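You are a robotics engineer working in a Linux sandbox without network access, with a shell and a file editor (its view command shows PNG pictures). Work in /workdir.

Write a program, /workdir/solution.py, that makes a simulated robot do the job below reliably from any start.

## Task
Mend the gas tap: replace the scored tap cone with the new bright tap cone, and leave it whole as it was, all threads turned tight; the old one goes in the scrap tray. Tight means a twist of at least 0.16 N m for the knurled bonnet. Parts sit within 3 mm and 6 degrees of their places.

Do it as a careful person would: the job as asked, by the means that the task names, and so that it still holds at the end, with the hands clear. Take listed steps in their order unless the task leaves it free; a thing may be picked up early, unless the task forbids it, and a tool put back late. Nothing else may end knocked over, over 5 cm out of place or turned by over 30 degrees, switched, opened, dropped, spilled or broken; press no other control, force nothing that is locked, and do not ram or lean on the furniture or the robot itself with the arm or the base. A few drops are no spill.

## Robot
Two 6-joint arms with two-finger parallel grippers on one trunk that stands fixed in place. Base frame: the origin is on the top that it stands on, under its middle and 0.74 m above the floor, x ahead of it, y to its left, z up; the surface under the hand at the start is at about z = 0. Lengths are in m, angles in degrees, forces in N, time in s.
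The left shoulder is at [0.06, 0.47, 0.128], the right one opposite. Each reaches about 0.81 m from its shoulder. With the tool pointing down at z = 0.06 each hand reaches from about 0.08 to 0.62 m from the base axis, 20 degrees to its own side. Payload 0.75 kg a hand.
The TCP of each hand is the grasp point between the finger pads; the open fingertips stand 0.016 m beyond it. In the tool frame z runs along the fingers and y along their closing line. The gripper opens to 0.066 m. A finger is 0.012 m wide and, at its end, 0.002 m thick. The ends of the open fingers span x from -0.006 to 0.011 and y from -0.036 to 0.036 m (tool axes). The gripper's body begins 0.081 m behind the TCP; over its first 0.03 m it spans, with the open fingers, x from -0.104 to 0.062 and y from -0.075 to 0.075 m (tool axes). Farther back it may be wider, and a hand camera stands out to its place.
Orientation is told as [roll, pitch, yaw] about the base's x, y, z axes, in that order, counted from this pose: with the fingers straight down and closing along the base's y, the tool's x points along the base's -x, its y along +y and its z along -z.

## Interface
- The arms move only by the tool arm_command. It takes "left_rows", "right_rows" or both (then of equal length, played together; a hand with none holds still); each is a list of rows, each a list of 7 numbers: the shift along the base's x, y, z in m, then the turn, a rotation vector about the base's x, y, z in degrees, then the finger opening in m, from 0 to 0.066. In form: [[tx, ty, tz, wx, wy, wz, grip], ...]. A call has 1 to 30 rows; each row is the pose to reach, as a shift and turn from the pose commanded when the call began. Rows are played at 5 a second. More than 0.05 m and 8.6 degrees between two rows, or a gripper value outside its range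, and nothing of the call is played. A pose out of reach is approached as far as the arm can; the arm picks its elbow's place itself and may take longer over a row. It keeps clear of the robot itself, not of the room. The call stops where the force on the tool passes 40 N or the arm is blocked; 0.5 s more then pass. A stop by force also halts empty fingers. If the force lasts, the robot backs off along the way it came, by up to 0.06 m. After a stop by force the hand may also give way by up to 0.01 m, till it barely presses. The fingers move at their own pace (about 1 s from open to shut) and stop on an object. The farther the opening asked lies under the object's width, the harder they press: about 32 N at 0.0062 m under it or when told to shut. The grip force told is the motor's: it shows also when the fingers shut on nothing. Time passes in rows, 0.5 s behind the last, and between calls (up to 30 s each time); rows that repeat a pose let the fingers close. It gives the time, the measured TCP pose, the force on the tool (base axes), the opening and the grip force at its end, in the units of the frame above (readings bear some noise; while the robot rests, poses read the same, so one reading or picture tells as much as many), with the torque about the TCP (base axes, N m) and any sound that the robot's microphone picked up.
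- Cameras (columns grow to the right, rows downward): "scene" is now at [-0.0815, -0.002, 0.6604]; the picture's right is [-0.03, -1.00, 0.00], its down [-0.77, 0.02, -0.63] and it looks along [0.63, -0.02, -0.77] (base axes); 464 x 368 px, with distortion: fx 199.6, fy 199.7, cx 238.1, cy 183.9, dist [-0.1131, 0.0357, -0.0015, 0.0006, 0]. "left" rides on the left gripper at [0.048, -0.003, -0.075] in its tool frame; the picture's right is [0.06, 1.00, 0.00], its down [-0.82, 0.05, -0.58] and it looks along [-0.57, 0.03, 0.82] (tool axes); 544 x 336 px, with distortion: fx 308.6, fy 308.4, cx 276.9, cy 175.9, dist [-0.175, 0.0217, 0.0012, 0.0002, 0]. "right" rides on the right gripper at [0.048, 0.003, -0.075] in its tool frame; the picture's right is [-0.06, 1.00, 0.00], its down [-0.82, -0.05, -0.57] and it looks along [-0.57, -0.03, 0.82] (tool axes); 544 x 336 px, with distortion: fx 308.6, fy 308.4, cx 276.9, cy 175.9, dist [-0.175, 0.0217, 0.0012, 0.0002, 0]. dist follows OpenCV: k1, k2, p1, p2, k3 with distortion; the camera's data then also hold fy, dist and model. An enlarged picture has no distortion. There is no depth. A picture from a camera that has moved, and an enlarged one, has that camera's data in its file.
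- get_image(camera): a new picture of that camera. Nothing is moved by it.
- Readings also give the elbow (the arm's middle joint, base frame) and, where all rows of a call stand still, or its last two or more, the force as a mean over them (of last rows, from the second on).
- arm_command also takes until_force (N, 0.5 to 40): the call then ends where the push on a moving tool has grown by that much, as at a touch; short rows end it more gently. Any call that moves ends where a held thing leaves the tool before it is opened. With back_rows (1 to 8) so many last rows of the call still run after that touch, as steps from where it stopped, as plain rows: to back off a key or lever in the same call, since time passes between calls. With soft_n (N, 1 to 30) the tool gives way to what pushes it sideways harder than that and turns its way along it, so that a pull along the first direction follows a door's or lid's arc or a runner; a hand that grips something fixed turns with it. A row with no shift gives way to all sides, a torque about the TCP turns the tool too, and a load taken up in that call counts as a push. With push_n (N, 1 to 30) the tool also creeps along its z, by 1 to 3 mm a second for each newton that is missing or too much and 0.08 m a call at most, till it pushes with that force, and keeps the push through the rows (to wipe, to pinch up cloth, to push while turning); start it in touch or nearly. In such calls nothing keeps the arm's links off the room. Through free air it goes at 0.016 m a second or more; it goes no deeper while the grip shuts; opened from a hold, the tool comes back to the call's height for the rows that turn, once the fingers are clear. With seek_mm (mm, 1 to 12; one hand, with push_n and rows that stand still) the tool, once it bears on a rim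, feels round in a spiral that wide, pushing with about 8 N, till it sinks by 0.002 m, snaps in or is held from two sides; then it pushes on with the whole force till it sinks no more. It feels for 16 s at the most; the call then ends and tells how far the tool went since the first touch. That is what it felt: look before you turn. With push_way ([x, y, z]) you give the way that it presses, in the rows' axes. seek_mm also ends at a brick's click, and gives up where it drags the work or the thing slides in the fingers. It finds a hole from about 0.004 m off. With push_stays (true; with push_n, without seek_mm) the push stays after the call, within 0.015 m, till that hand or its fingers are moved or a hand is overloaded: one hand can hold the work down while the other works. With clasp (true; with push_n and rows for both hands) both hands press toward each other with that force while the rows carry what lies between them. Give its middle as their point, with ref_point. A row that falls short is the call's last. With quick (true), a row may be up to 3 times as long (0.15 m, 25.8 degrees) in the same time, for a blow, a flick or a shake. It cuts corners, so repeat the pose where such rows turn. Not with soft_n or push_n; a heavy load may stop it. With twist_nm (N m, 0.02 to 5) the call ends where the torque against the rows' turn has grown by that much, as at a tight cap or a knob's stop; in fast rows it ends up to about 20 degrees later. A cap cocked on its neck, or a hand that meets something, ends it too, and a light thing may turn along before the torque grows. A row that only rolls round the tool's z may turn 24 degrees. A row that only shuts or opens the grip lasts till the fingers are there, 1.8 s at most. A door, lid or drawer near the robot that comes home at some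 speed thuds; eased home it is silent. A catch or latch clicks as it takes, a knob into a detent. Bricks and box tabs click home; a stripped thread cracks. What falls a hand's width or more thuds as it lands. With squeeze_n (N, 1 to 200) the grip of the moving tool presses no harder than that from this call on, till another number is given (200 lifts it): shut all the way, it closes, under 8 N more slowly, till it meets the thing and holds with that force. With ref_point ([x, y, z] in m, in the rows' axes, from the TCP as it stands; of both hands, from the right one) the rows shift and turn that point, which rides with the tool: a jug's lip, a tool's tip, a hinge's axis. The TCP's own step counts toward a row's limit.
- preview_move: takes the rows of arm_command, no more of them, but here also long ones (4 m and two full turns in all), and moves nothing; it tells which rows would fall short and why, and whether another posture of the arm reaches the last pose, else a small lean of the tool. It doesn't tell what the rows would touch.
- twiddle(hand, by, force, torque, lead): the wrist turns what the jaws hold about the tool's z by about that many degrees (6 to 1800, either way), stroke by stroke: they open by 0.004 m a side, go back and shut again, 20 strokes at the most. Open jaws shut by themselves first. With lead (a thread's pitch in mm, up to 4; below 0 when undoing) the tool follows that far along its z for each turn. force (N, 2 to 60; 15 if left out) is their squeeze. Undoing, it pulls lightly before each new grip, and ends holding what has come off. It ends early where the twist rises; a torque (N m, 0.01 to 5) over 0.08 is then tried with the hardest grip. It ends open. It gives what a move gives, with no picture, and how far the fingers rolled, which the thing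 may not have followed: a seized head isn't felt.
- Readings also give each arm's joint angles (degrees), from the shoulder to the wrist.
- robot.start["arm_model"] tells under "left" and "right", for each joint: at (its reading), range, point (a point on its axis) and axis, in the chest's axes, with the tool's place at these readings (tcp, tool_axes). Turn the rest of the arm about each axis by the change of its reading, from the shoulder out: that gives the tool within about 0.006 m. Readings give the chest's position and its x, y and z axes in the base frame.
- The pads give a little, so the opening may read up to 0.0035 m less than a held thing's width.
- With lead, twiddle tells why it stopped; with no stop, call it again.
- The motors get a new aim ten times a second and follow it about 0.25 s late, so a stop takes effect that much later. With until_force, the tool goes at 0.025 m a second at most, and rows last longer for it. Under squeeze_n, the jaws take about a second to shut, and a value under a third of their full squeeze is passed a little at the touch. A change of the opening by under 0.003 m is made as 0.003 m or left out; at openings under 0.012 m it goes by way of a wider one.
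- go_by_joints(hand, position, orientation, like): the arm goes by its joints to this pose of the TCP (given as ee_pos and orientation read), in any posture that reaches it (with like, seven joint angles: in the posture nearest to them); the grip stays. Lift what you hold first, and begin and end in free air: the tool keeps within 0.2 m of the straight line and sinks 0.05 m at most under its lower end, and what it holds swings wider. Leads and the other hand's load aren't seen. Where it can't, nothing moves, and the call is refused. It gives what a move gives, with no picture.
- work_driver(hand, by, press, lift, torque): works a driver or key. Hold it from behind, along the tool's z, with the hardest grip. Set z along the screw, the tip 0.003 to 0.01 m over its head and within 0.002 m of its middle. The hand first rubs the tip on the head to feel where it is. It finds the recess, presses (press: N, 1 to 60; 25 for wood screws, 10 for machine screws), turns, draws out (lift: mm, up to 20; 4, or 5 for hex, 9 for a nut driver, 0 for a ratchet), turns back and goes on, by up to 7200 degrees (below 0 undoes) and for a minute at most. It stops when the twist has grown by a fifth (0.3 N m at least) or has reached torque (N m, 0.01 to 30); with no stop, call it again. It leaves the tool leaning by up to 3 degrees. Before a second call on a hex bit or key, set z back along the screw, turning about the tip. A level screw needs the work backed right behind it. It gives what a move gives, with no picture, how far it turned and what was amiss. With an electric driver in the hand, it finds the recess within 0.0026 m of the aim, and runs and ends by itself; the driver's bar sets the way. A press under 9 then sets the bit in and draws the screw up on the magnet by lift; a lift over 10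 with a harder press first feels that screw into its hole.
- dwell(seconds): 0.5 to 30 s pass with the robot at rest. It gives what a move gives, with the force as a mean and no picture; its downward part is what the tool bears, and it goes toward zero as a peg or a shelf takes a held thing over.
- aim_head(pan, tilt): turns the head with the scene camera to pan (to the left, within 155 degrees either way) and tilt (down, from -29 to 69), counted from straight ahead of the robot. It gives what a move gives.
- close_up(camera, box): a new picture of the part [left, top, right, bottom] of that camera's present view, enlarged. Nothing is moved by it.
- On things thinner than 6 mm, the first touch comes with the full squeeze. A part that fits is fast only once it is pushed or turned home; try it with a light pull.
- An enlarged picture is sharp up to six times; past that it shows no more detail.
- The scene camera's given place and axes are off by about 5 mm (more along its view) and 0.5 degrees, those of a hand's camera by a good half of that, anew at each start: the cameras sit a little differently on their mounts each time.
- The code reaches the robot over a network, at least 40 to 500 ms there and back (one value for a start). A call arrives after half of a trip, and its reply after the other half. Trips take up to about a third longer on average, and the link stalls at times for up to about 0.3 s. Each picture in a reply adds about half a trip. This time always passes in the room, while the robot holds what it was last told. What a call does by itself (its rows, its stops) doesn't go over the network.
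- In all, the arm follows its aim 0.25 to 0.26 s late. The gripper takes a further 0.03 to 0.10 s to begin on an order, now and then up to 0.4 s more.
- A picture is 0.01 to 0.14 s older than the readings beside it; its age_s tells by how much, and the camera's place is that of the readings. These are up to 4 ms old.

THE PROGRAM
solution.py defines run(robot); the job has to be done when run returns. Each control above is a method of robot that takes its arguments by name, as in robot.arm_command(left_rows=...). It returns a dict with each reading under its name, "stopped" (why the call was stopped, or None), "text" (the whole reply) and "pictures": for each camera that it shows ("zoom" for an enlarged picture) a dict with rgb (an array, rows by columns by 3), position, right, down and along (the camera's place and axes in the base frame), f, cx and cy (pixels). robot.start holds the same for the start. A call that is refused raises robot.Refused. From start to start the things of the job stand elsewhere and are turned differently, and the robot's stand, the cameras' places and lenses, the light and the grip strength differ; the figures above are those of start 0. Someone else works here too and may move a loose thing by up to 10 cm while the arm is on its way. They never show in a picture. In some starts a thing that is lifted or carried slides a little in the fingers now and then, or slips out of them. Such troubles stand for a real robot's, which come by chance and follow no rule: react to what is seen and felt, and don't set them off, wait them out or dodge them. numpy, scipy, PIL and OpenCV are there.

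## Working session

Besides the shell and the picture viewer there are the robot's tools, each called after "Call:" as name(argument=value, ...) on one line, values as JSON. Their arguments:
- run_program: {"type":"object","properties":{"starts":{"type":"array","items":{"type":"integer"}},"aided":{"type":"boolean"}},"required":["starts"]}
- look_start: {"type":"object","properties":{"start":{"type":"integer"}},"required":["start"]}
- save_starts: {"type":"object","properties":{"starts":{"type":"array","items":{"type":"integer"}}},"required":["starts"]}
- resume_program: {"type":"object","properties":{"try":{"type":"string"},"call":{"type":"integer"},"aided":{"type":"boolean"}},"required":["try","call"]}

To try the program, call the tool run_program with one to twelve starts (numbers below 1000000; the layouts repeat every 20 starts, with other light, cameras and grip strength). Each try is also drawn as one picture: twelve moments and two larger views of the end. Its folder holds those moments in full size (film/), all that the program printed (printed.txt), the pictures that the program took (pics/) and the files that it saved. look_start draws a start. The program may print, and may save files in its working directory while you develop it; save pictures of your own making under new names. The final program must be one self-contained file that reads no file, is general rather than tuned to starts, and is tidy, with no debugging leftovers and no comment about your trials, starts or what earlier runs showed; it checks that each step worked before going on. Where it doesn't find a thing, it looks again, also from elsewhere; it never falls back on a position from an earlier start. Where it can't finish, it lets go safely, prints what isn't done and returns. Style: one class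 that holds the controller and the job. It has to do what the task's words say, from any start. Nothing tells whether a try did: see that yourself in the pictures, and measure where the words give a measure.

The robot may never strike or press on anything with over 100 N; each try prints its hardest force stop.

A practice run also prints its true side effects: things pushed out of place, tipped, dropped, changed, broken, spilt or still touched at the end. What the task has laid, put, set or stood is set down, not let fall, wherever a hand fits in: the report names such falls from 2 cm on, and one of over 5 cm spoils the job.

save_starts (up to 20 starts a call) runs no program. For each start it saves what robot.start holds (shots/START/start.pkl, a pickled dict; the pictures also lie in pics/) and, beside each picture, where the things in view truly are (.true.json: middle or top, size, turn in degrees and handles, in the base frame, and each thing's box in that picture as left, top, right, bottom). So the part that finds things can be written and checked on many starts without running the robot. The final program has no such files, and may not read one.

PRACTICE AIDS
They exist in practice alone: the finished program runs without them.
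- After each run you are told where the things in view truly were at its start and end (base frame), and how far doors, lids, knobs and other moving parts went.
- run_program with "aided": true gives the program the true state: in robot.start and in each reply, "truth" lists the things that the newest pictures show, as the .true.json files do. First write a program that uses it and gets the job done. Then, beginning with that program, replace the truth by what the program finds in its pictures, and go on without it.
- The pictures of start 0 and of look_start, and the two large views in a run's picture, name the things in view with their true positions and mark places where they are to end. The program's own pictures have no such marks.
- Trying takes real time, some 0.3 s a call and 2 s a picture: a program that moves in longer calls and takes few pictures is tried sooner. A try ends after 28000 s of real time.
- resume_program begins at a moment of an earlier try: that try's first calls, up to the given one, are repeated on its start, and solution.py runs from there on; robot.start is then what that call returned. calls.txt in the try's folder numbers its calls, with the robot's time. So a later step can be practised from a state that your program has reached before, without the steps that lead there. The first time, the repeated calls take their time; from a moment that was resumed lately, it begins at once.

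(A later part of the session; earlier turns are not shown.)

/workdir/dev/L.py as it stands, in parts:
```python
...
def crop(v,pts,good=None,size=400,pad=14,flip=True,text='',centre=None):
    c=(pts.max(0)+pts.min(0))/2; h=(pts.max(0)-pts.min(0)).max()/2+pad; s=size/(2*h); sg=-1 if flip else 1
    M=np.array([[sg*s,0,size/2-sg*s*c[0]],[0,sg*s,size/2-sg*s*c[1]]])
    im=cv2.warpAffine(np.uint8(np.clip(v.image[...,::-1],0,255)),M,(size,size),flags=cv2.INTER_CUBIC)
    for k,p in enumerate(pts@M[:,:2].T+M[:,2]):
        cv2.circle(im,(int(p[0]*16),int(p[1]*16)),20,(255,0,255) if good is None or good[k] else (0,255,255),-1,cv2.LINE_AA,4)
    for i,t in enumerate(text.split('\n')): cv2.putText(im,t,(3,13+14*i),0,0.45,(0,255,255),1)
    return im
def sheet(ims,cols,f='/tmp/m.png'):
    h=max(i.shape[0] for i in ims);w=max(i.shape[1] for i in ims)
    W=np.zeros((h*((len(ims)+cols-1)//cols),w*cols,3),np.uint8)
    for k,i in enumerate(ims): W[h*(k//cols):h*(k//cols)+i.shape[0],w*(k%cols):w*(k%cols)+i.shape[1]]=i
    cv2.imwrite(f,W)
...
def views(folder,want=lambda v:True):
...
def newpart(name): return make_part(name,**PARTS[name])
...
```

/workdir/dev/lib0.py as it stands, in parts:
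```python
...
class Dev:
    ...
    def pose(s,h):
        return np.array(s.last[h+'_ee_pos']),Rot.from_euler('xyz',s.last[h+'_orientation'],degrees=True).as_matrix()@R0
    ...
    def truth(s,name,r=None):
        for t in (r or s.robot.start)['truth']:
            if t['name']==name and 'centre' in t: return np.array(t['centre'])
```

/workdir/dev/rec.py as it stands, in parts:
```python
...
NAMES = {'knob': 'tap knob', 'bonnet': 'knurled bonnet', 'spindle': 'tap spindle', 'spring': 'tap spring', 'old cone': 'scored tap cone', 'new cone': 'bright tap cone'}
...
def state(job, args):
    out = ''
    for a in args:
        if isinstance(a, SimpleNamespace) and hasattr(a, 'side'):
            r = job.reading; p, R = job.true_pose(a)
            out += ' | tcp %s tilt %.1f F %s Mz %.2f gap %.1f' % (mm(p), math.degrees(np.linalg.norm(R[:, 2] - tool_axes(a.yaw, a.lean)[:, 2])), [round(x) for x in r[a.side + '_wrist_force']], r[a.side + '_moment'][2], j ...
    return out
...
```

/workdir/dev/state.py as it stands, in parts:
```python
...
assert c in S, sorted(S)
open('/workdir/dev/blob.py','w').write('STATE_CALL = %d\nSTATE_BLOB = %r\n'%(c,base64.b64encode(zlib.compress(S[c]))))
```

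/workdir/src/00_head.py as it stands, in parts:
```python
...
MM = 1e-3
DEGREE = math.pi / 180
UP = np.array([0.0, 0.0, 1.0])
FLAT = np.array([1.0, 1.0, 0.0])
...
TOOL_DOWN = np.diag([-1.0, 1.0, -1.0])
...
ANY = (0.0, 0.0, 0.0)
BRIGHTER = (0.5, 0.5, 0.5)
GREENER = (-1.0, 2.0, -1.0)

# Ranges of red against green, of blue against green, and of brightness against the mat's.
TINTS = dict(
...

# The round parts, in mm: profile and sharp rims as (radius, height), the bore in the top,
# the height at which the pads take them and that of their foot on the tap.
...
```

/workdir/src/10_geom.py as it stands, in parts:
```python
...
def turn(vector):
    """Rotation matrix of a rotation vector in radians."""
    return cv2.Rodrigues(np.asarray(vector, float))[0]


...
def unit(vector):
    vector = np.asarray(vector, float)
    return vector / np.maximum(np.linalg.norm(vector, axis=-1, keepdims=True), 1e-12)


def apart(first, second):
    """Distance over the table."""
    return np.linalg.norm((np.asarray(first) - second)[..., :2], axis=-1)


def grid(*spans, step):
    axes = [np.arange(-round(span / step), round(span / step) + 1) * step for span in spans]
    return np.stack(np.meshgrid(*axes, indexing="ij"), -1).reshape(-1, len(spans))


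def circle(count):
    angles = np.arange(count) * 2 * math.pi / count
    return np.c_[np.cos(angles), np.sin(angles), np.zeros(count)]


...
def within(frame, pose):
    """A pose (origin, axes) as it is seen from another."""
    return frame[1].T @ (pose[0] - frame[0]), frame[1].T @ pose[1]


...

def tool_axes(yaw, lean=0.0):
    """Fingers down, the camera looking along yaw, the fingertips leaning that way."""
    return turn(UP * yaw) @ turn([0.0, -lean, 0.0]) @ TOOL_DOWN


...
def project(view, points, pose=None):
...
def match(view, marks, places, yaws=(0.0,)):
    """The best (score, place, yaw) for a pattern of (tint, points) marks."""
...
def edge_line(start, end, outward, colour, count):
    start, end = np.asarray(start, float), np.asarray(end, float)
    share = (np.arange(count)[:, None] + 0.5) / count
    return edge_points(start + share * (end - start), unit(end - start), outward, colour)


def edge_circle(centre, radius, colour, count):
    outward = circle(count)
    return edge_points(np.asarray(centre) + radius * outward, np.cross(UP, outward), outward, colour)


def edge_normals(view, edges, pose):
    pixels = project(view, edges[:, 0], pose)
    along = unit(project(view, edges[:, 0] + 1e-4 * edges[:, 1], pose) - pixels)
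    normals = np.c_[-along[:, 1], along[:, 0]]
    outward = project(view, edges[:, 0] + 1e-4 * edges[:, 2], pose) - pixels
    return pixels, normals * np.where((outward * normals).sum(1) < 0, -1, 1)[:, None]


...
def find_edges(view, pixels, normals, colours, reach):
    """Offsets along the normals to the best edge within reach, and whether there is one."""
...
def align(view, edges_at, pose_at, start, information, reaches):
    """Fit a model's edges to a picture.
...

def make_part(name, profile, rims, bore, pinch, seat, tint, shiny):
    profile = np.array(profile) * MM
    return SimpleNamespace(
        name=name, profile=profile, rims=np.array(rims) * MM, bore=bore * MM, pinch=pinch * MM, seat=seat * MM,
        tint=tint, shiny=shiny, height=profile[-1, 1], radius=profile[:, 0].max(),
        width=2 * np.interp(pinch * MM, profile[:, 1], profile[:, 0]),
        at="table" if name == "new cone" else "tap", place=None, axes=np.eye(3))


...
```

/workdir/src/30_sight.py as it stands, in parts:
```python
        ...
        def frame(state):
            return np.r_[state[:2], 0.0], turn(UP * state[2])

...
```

View /tmp/m1.png

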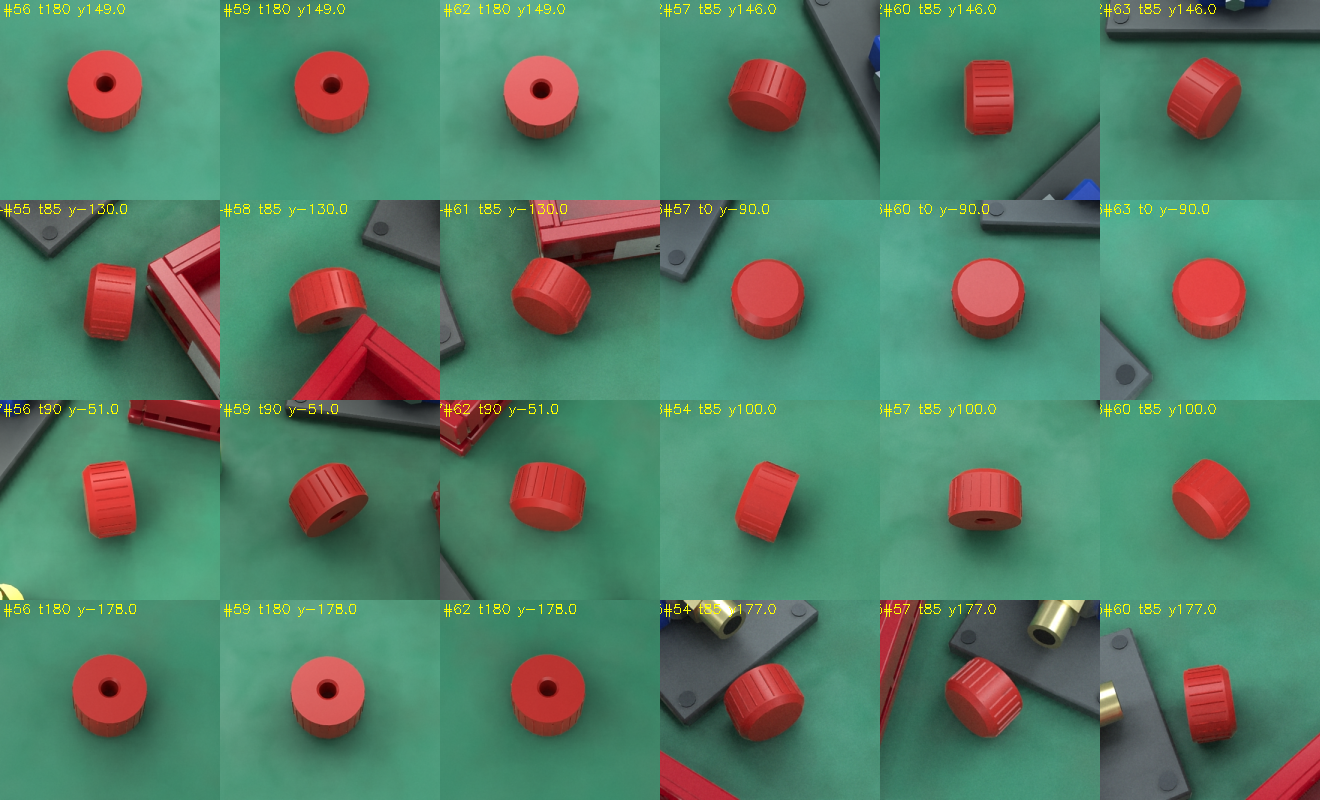

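View /tmp/m2.png

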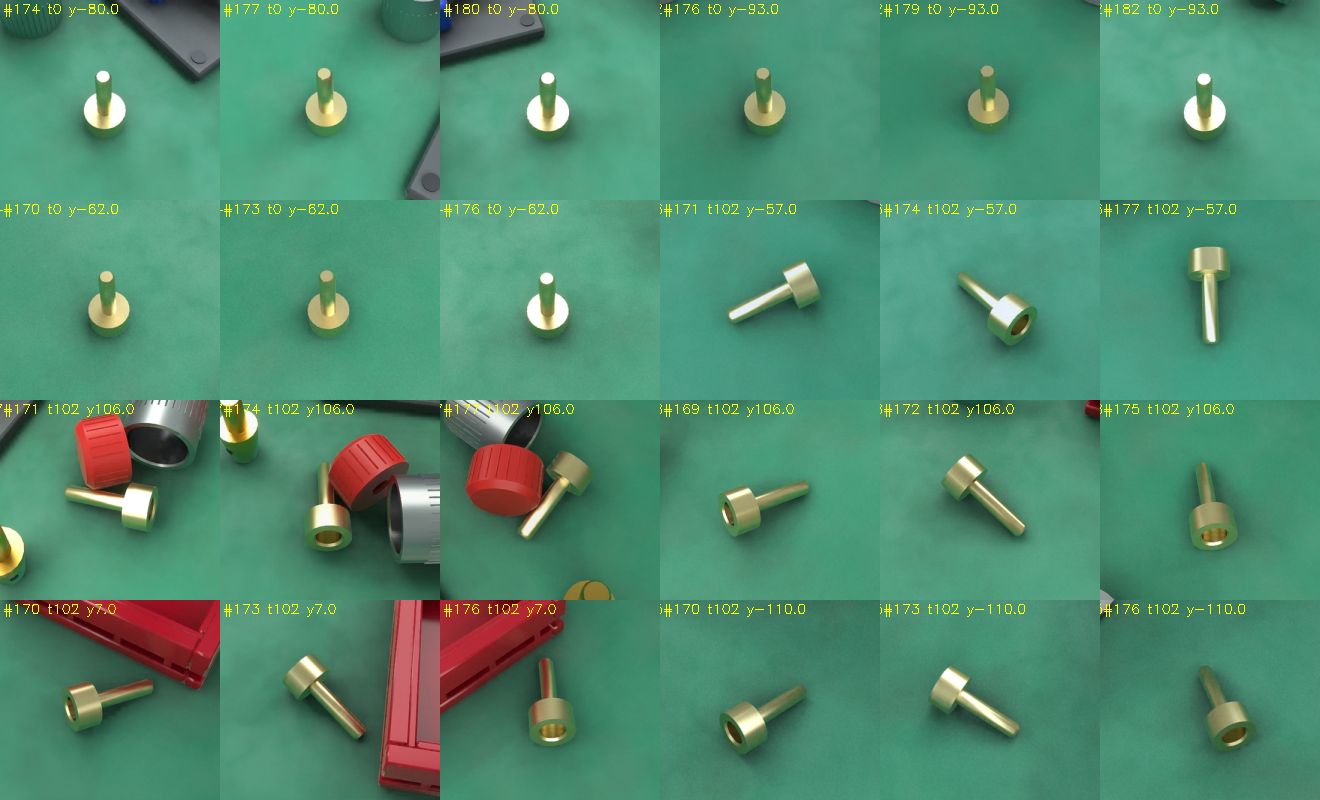

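View /tmp/m3.png

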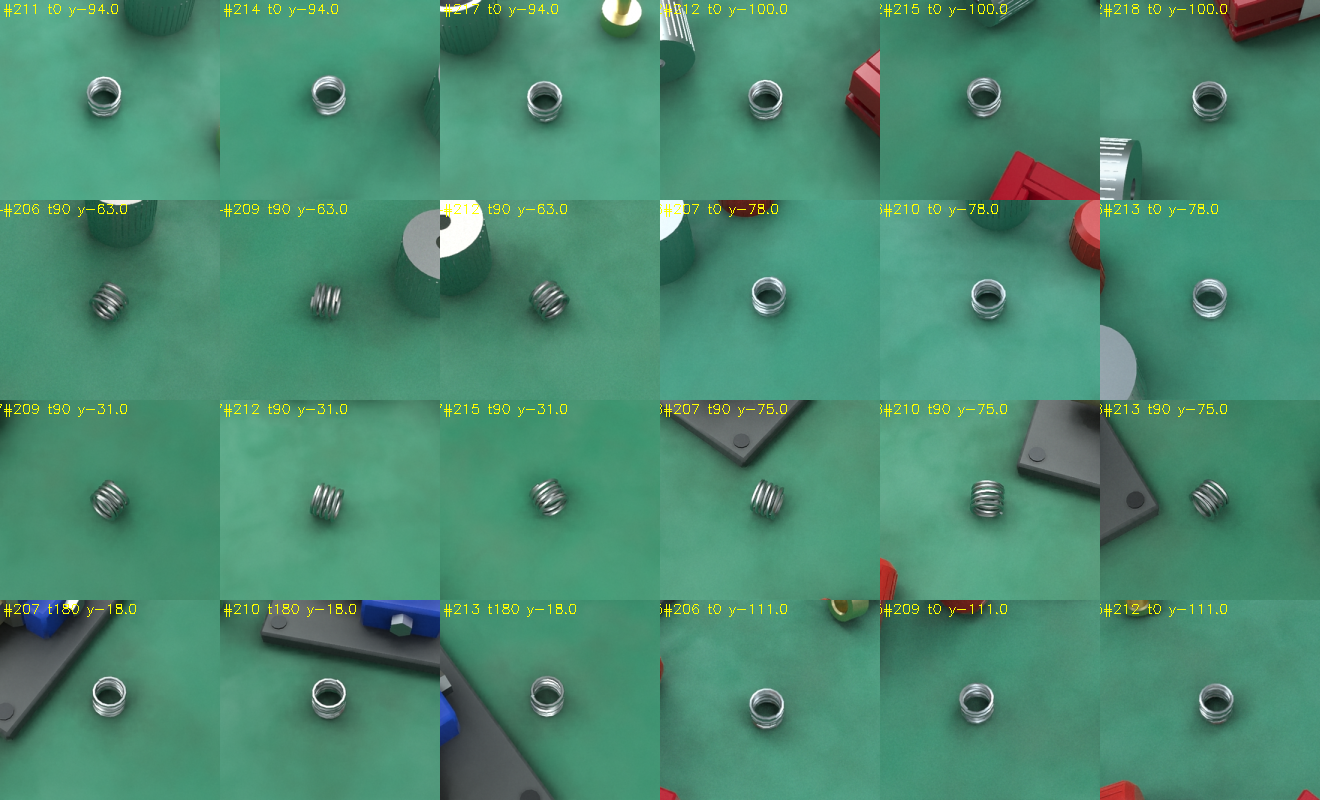

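View /tmp/m.png

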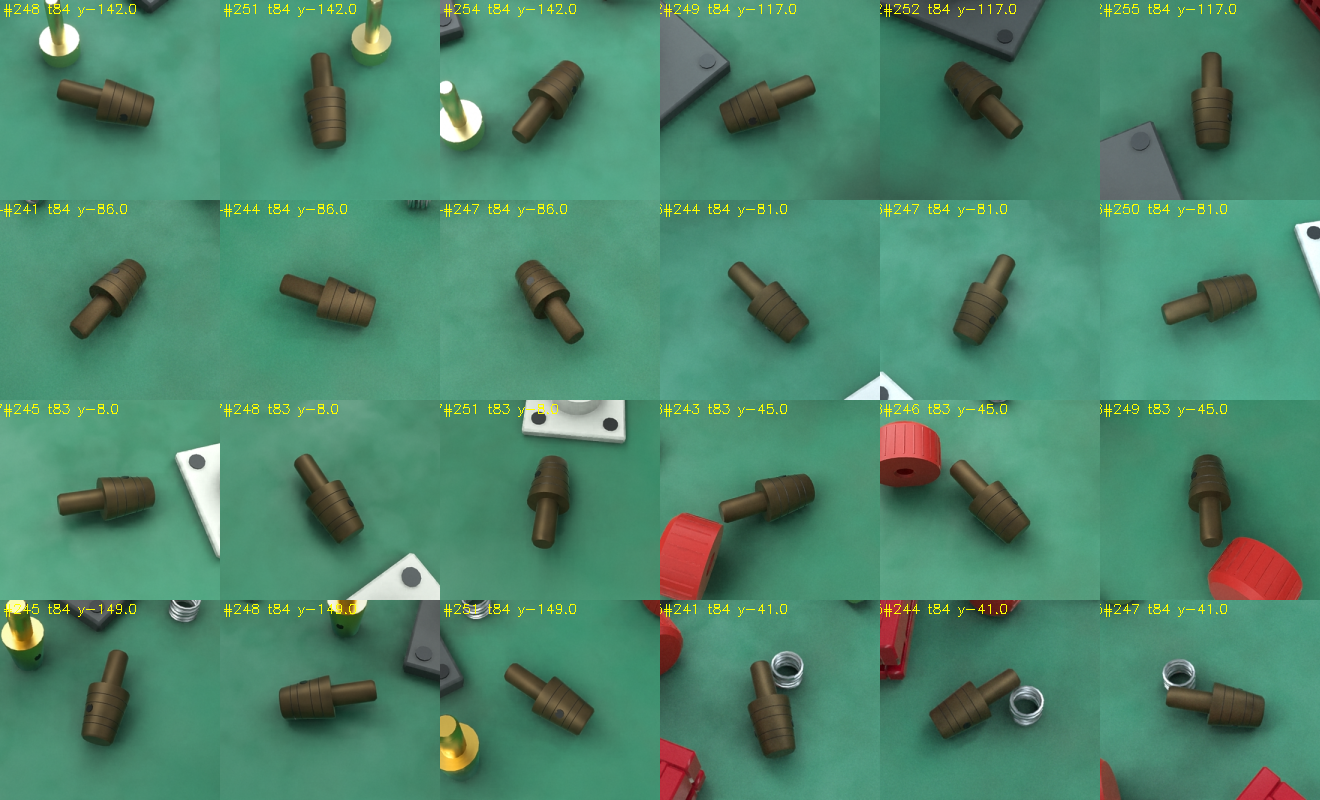

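```bash
cd /workdir && mkdir -p old/v2 && cp src/*.py dev/rec.py dev/L.py old/v2/ && cat > /tmp/v.py <<'EOF'
import sys; sys.path.insert(0,'dev')
from L import *
ims=[]
for f,c in [('22',60),('27',56),('21',56),('22',145),('27',140),('21',137),('26',177),('28',169),('27',212),('28',210),('27',248),('21',214)]:
    v=views('runs/030_start'+f,lambda v:v.call==c)[0]
    p=np.array(v.truth[NAMES[v.part.name]]['centre'])-v.true_tap+v.tap[0]
    d=np.linalg.norm(p-v.pose[0]); px=project(v,p); h=v.focal[0]*0.03/d
    v.image=np.float32(v.rgb)
    im=crop(v,np.array([px-h,px+h]),size=330,pad=0,text='%s %.2fmm/px'%(v.tag,60/330)); ims.append(im)
sheet(ims,4)
EOF
python3 /tmp/v.py
```

```text
(no output)
```

View /tmp/m.png

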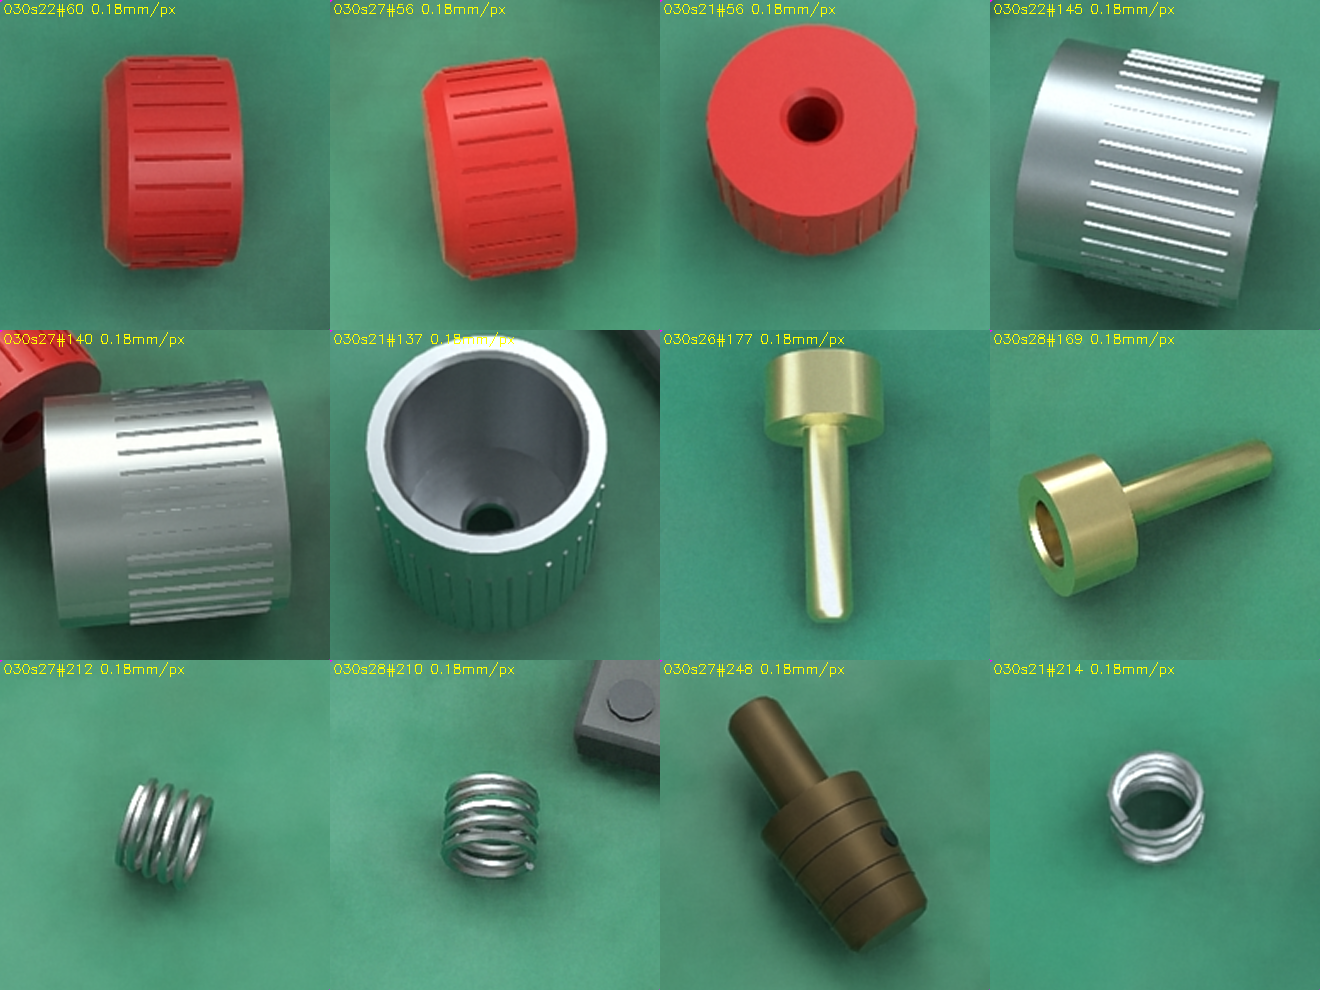

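```bash
cd /workdir && python3 - <<'EOF'
def sub(f,a,b):
    s=open(f).read(); assert s.count(a)==1,(f,a,s.count(a)); open(f,'w').write(s.replace(a,b))
s=open('src/00_head.py').read()
i=s.index('# The round parts')
s=s[:i]+'''# The round parts, in mm from their foot: profile and sharp rims as (radius, height), the bores in
# foot and top, the height at which the pads take them, that of their foot on the tap, and the slants
# in degrees at which they can rest on a table.
CONE = dict(profile=[(7.5, 0), (10.7, 26), (5.4, 26), (5.4, 46.5), (4.4, 48)], rims=[(7.5, 0), (10.7, 26), (4.4, 48)],
            bores=(0, 0), pinch=41, seat=44, rests=(0, 84))
PARTS = {
    "knob": dict(profile=[(18, 0), (18, 19), (15, 22)], rims=[(18, 0), (18, 19), (15, 22)],
                 bores=(5.3, 0), pinch=13, seat=116, rests=(0, 87, 180), tint="red", shiny=False),
    "bonnet": dict(profile=[(20, 0), (20, 39)], rims=[(20, 0), (20, 39)],
                   bores=(16.8, 4.7), pinch=20, seat=60, rests=(0, 90, 180), tint="steel", shiny=True),
    "spindle": dict(profile=[(11, 0), (11, 12), (4, 12), (4, 44), (3.2, 46)], rims=[(11, 0), (11, 12), (3.2, 46)],
                    bores=(7, 0), pinch=29, seat=83, rests=(0, 102), tint="brass", shiny=True),
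    "spring": dict(profile=[(8.6, 0), (8.6, 13)], rims=[(8.6, 0), (8.6, 13)],
                   bores=(7, 7), pinch=11, seat=70, rests=(0, 90), tint="steel", shiny=False),
    "old cone": dict(CONE, tint="brown", shiny=False),
    "new cone": dict(CONE, tint="brass", shiny=True)}
'''
s=s.replace('GREENER = (-1.0, 2.0, -1.0)\n','GREENER = (-1.0, 2.0, -1.0)\nLESS_RED = (-1.0, 1.0, 0.0)\n')
open('src/00_head.py','w').write(s)
sub('src/10_geom.py','''def tool_axes(yaw, lean=0.0):
    """Fingers down, the camera looking along yaw, the fingertips leaning that way."""
    return turn(UP * yaw) @ turn([0.0, -lean, 0.0]) @ TOOL_DOWN
''','''def stance(yaw, slant):
    """Axes whose z is slanted from upright toward this yaw."""
    return turn(UP * yaw) @ turn([0.0, slant, 0.0])


def slant_of(axes):
    return math.acos(np.clip(axes[2, 2], -1, 1))


def yaw_of(vector):
    return math.atan2(vector[1], vector[0])


def wrapped(angle, period=2 * math.pi):
    return (angle + period / 2) % period - period / 2


def tool_axes(yaw, lean=0.0):
    """Fingers down, the camera looking along yaw, the fingertips leaning that way."""
    return stance(yaw, -lean) @ TOOL_DOWN
''')
s=open('src/10_geom.py').read()
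i=s.index('def make_part')
open('src/10_geom.py','w').write(s[:i].rstrip()+'\n')
open('src/15_part.py','w').write('''

# -------------------------------------------------------------------- the round parts
# A part's frame has its origin in the part's middle and its z along the axis, toward the top.

def make_part(name, profile, rims, bores, pinch, seat, rests, tint, shiny):
    half = profile[-1][1] / 2 * MM
    profile, pinch = np.array(profile) * MM - (0, half), pinch * MM - half
    return SimpleNamespace(
        name=name, profile=profile, rims=np.array(rims) * MM - (0, half), bores=np.array(bores) * MM, half=half,
        radius=profile[:, 0].max(), pinch=pinch, width=2 * np.interp(pinch, profile[:, 1], profile[:, 0]),
        seat=seat * MM + half, rests=np.radians(rests), tint=tint, shiny=shiny,
        at="table" if name == "new cone" else "tap", place=None, axes=np.eye(3))


def rest_height(part, axes):
    """How far the part's middle lies above its lowest point."""
    slant = slant_of(axes)
    return (part.profile @ (math.sin(slant), -math.cos(slant))).max()


def behind_part(part, eye, points):
    """Whether the part hides these points from the eye, all in the part's frame."""
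    steps = points[:, None] + unit(eye - points)[:, None] * np.arange(1, 60, 1.5)[:, None] * MM
    heights = part.profile[:, 1] + 1e-7 * np.arange(len(part.profile))
    radius = np.interp(steps[..., 2], heights, part.profile[:, 0], left=0, right=0)
    return (np.hypot(steps[..., 0], steps[..., 1]) < radius - 0.15 * MM).any(1)


def beside(part, eye, edges, distance):
    """Points this far outside of the edges as the eye sees them, and whether they are clear of the part."""
    sight = unit(eye - edges[:, 0])
    across = unit(np.cross(sight, edges[:, 1]))
    points = edges[:, 0] + distance * across * np.sign((across * edges[:, 2]).sum(1))[:, None]
    return points, ~behind_part(part, eye, points - 0.03 * unit(eye - points))


def rim_edge(radius, height):
    edges = edge_circle((0, 0, height), radius, ANY, 12 + round(radius / (0.5 * MM)))
    edges[:, 2, 2] = np.sign(height + 5 * MM)
    return edges


def bore_edge(part, eye):
    """The bore in the end that faces the eye."""
    end = int(eye[2] > 0)
    shown = part.bores[end] > 0 and abs(eye[2]) - part.half > 0.2 * np.linalg.norm(eye)
    return rim_edge(part.bores[end], math.copysign(part.half, eye[2]))[:None if shown else 0]


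def part_edges(part, eye):
    """The rims and the outline of a part that show from this place, in the part's frame."""
    edges = [rim_edge(*rim) for rim in part.rims]
    toward = unit(eye * FLAT)
    for (low_radius, low), (high_radius, high) in zip(part.profile, part.profile[1:]):
        if high - low < 5 * MM:
            continue
        slope = (high_radius - low_radius) / (high - low)
        cosine = (low_radius + slope * (eye[2] - low)) / max(np.linalg.norm(eye[:2]), 1e-6)
        if abs(cosine) < 0.95:
            for side in (-1, 1):
                outward = cosine * toward + side * math.sqrt(1 - cosine ** 2) * np.cross(UP, toward)
                edges.append(edge_line(low_radius * outward + low * UP, high_radius * outward + high * UP,
                                       outward, ANY, round((high - low) / (2 * MM))))
    edges = np.concatenate(edges)
    edges = edges[~behind_part(part, eye, edges[:, 0])]
    if part.tint == "red":
        edges = edges[beside(part, eye, edges, 0.5 * MM)[1]]
        edges[:, 3] = LESS_RED
    return np.concatenate([edges, bore_edge(part, eye)])


def part_marks(part, axes, eye):
    """A part's own colour and the mat around it, for an eye at this offset from its middle."""
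    eye, outward = axes.T @ eye, circle(12)
    corners = np.concatenate([[(part.bores[0], -part.half)], part.profile, [(part.bores[1], part.half)]])
    points, normals = [], []
    for start, end in zip(corners, corners[1:]):
        count, way = math.ceil(np.linalg.norm(end - start) / (4 * MM)), unit(end - start)
        for radius, height in start + (np.arange(count)[:, None] + 0.5) / count * (end - start):
            points.append(radius * outward + height * UP)
            normals.append(way[1] * outward - way[0] * UP)
    points, normals = np.concatenate(points), np.concatenate(normals)
    sight = unit(eye - points)
    facing = (sight * normals).sum(1)
    mirrors_mat = (2 * facing[:, None] * normals - sight) @ axes[2] < 0.2
    points = points[(facing > 0.3) & ~behind_part(part, eye, points) & ~(part.shiny & mirrors_mat)]
    around, clear = beside(part, eye, part_edges(part, eye)[::2], 3 * MM)
    return [(part.tint, points @ axes.T), ("mat", around[clear] @ axes.T)]


def fit_part(view, part, pose, spread, camera=None, reaches=(10, 6, 4, 3, 2)):
    """Refine a part's pose by its edges; spread tells how free it is to shift and turn along each axis."""
    def moved(state):
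        return pose[0] + state[:3], turn(state[3:]) @ pose[1]

    fit = align(view, lambda eye: part_edges(part, eye), lambda state: within(moved(state), camera or view.pose),
                np.zeros(6), np.diag(np.maximum(spread, 1e-5) ** -2.0), reaches)
    fit.place, fit.axes = moved(fit.state)
    return fit
''')
EOF
cat > dev/data.py <<'EOF'
# part views with truth; lying parts get their direction by a search at the true place
from L import *
def true_middle(v):
    t=v.truth.get(NAMES[v.part.name])
    return None if t is None else (np.array(t['centre'])-v.true_tap+v.tap[0], t['tilt'])
def load(pats,want):
    out=[]
    for p in pats:
        for f in sorted(glob.glob('/workdir/runs/'+p)):
            out+=views(f,lambda v:hasattr(v,'part') and NAMES[v.part.name] in v.truth and want(v))
    return out
def best_stance(v,part):
    p,t=true_middle(v)
    if t<10 or t>170: return p,stance(0,t*DEGREE)
    best=[]
    for y in np.radians(np.arange(0,360,15)):
        A=stance(y,t*DEGREE); s,q,_=match(v,part_marks(part,A,v.pose[0]-p),p+grid(.004,.004,0,step=.002)); best.append((s,y,q))
    fits=[]
    for s,y,q in sorted(best,key=lambda e:-e[0])[:6]:
        f=fit_part(v,part,(q,stance(y,t*DEGREE)),[3*MM,3*MM,0,0,0,.2]); fits.append((f.support*s,f.place,f.axes))
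    return max(fits,key=lambda e:e[0])[1:]
EOF
cat > dev/refine.py <<'EOF'
import sys; sys.path.insert(0,'/workdir/dev')
from data import *
name=sys.argv[1]; part=newpart(name)
V=load(['030_*','029_start[1-8]'],lambda v:v.cam=='zoom' and hasattr(v,'gap') and v.part.name==name and v.stack[-1] in('drop','measure'))
rows={}; ims=[]; sup=[]
for k,v in enumerate(V):
    p,A=best_stance(v,part); lying=abs(A[2,2])<.9
    if not lying and v.stack[-1]=='measure' and apart(p,v.part.place)<.006: p[:2]=v.part.place[:2]
    t=true_middle(v)[0]
    if t[2]<0.03 and not (abs(t[2]-.030)<.001): p[2]=rest_height(part,A)
    elif apart(t,v.tap[0])<.003: p[2]=part.seat
    f=fit_part(v,part,(p,A),[3*MM,3*MM,0,0,0,.2*lying])
    if f.count==0: continue
    sup.append(f.support)
    px,n=edge_normals(v,f.edges,f.pose); off,ok=find_edges(v,px,n,f.edges[:,3],6); scale=np.linalg.norm(f.pose[0])/v.focal[0]*1e3
    for e,o,g,nn,pp in zip(f.edges,off,ok,n,px):
        if not g: continue
        r,h=np.hypot(*e[0,:2]),e[0,2]+part.half
        rim=abs(e[1,2])<.1
        key=('rim',round(r*1e3,1),round(h*1e3,1)) if rim else ('side',round(r*1e3))
        J=[(project(v,e[0]+1e-4*d,f.pose)-pp)@nn*10*scale for d in (unit(e[0]*FLAT),UP)]
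        rows.setdefault(key,[]).append((*J,o*scale))
    if k%max(1,len(V)//12)==0: ims.append(crop(v,px,f.good,330,text='%s %.2f'%(v.tag,f.support)))
for key,R in sorted(rows.items()):
    R=np.array(R); w=np.ones(len(R))
    for _ in range(10):
        x=np.linalg.solve(R[:,:2].T@(w[:,None]*R[:,:2])+np.eye(2),R[:,:2].T@(w*R[:,2])); res=R[:,2]-R[:,:2]@x; w=1/(1+(res/.2)**2)
    print(key,len(R),'dr,dh',x,'mad %.2f'%np.median(np.abs(res)))
print('support',np.percentile(sup,[0,10,50,90])); sheet(ims[:12],4)
EOF
for n in knob bonnet spindle "old cone" "new cone" spring; do echo $n; python3 dev/refine.py "$n"; done
```

```text
knob
('rim', np.float64(5.3), np.float64(0.0)) 207 dr,dh [-0.34 -0.02] mad 0.43
('rim', np.float64(15.0), np.float64(22.0)) 553 dr,dh [ 0.43 -0.15] mad 0.15
('rim', np.float64(18.0), np.float64(0.0)) 1933 dr,dh [-0.05  0.06] mad 0.10
('rim', np.float64(18.0), np.float64(19.0)) 2584 dr,dh [ 0.01 -0.18] mad 0.09
('side', 18) 1760 dr,dh [ 0.17 -0.  ] mad 0.19
support [0.31 0.64 0.74 0.86]
bonnet
('rim', np.float64(4.7), np.float64(39.0)) 1599 dr,dh [-0.1  -0.16] mad 0.11
('rim', np.float64(16.8), np.float64(0.0)) 230 dr,dh [0.23 0.04] mad 0.12
('rim', np.float64(20.0), np.float64(0.0)) 2066 dr,dh [-0.17  0.07] mad 0.17
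('rim', np.float64(20.0), np.float64(39.0)) 4217 dr,dh [-0.05 -0.12] mad 0.10
('side', 20) 3487 dr,dh [-0.07 -0.  ] mad 0.28
support [0.21 0.51 0.72 0.81]
spindle
('rim', np.float64(3.2), np.float64(46.0)) 1479 dr,dh [-0.22 -0.45] mad 0.15
('rim', np.float64(7.0), np.float64(0.0)) 207 dr,dh [ 0.03 -0.  ] mad 0.21
('rim', np.float64(11.0), np.float64(0.0)) 1600 dr,dh [-0.04 -0.01] mad 0.10
('rim', np.float64(11.0), np.float64(12.0)) 2474 dr,dh [ 0.   -0.01] mad 0.05
('side', 4) 2767 dr,dh [-0.12  0.  ] mad 0.13
('side', 11) 1048 dr,dh [-0.05  0.  ] mad 0.13
support [0.32 0.68 0.79 0.87]
old cone
('rim', np.float64(4.4), np.float64(48.0)) 1185 dr,dh [ 0.12 -0.01] mad 0.10
('rim', np.float64(7.5), np.float64(0.0)) 880 dr,dh [-0.26  0.16] mad 0.28
('rim', np.float64(10.7), np.float64(26.0)) 1594 dr,dh [ 0.15 -0.04] mad 0.17
('side', 5) 1254 dr,dh [-0.04  0.  ] mad 0.06
('side', 8) 508 dr,dh [-0.01  0.  ] mad 0.26
('side', 9) 508 dr,dh [ 0.14 -0.02] mad 0.23
('side', 10) 512 dr,dh [ 0.35 -0.04] mad 0.31
('side', 11) 128 dr,dh [ 0.38 -0.05] mad 0.39
support [0.61 0.66 0.75 0.89]
new cone
('rim', np.float64(4.4), np.float64(48.0)) 504 dr,dh [ 0.09 -0.03] mad 0.08
('rim', np.float64(7.5), np.float64(0.0)) 264 dr,dh [0.09 0.42] mad 0.14
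('rim', np.float64(10.7), np.float64(26.0)) 621 dr,dh [0.04 0.09] mad 0.06
('side', 5) 480 dr,dh [-0.03  0.  ] mad 0.07
('side', 8) 192 dr,dh [ 0.12 -0.01] mad 0.29
('side', 9) 191 dr,dh [-0.01  0.  ] mad 0.44
('side', 10) 192 dr,dh [-0.16  0.02] mad 0.18
('side', 11) 47 dr,dh [ 0.01 -0.  ] mad 0.07
support [0.67 0.71 0.78 0.85]
spring
('rim', np.float64(7.0), np.float64(0.0)) 104 dr,dh [0.14 0.47] mad 0.19
('rim', np.float64(7.0), np.float64(13.0)) 2049 dr,dh [ 0.29 -0.59] mad 0.49
('rim', np.float64(8.6), np.float64(0.0)) 1403 dr,dh [-0.13  0.24] mad 0.42
('rim', np.float64(8.6), np.float64(13.0)) 2460 dr,dh [-0.32 -0.61] mad 0.39
('side', 9) 1093 dr,dh [-0.12  0.  ] mad 0.25
support [0.34 0.39 0.49 0.58]
```

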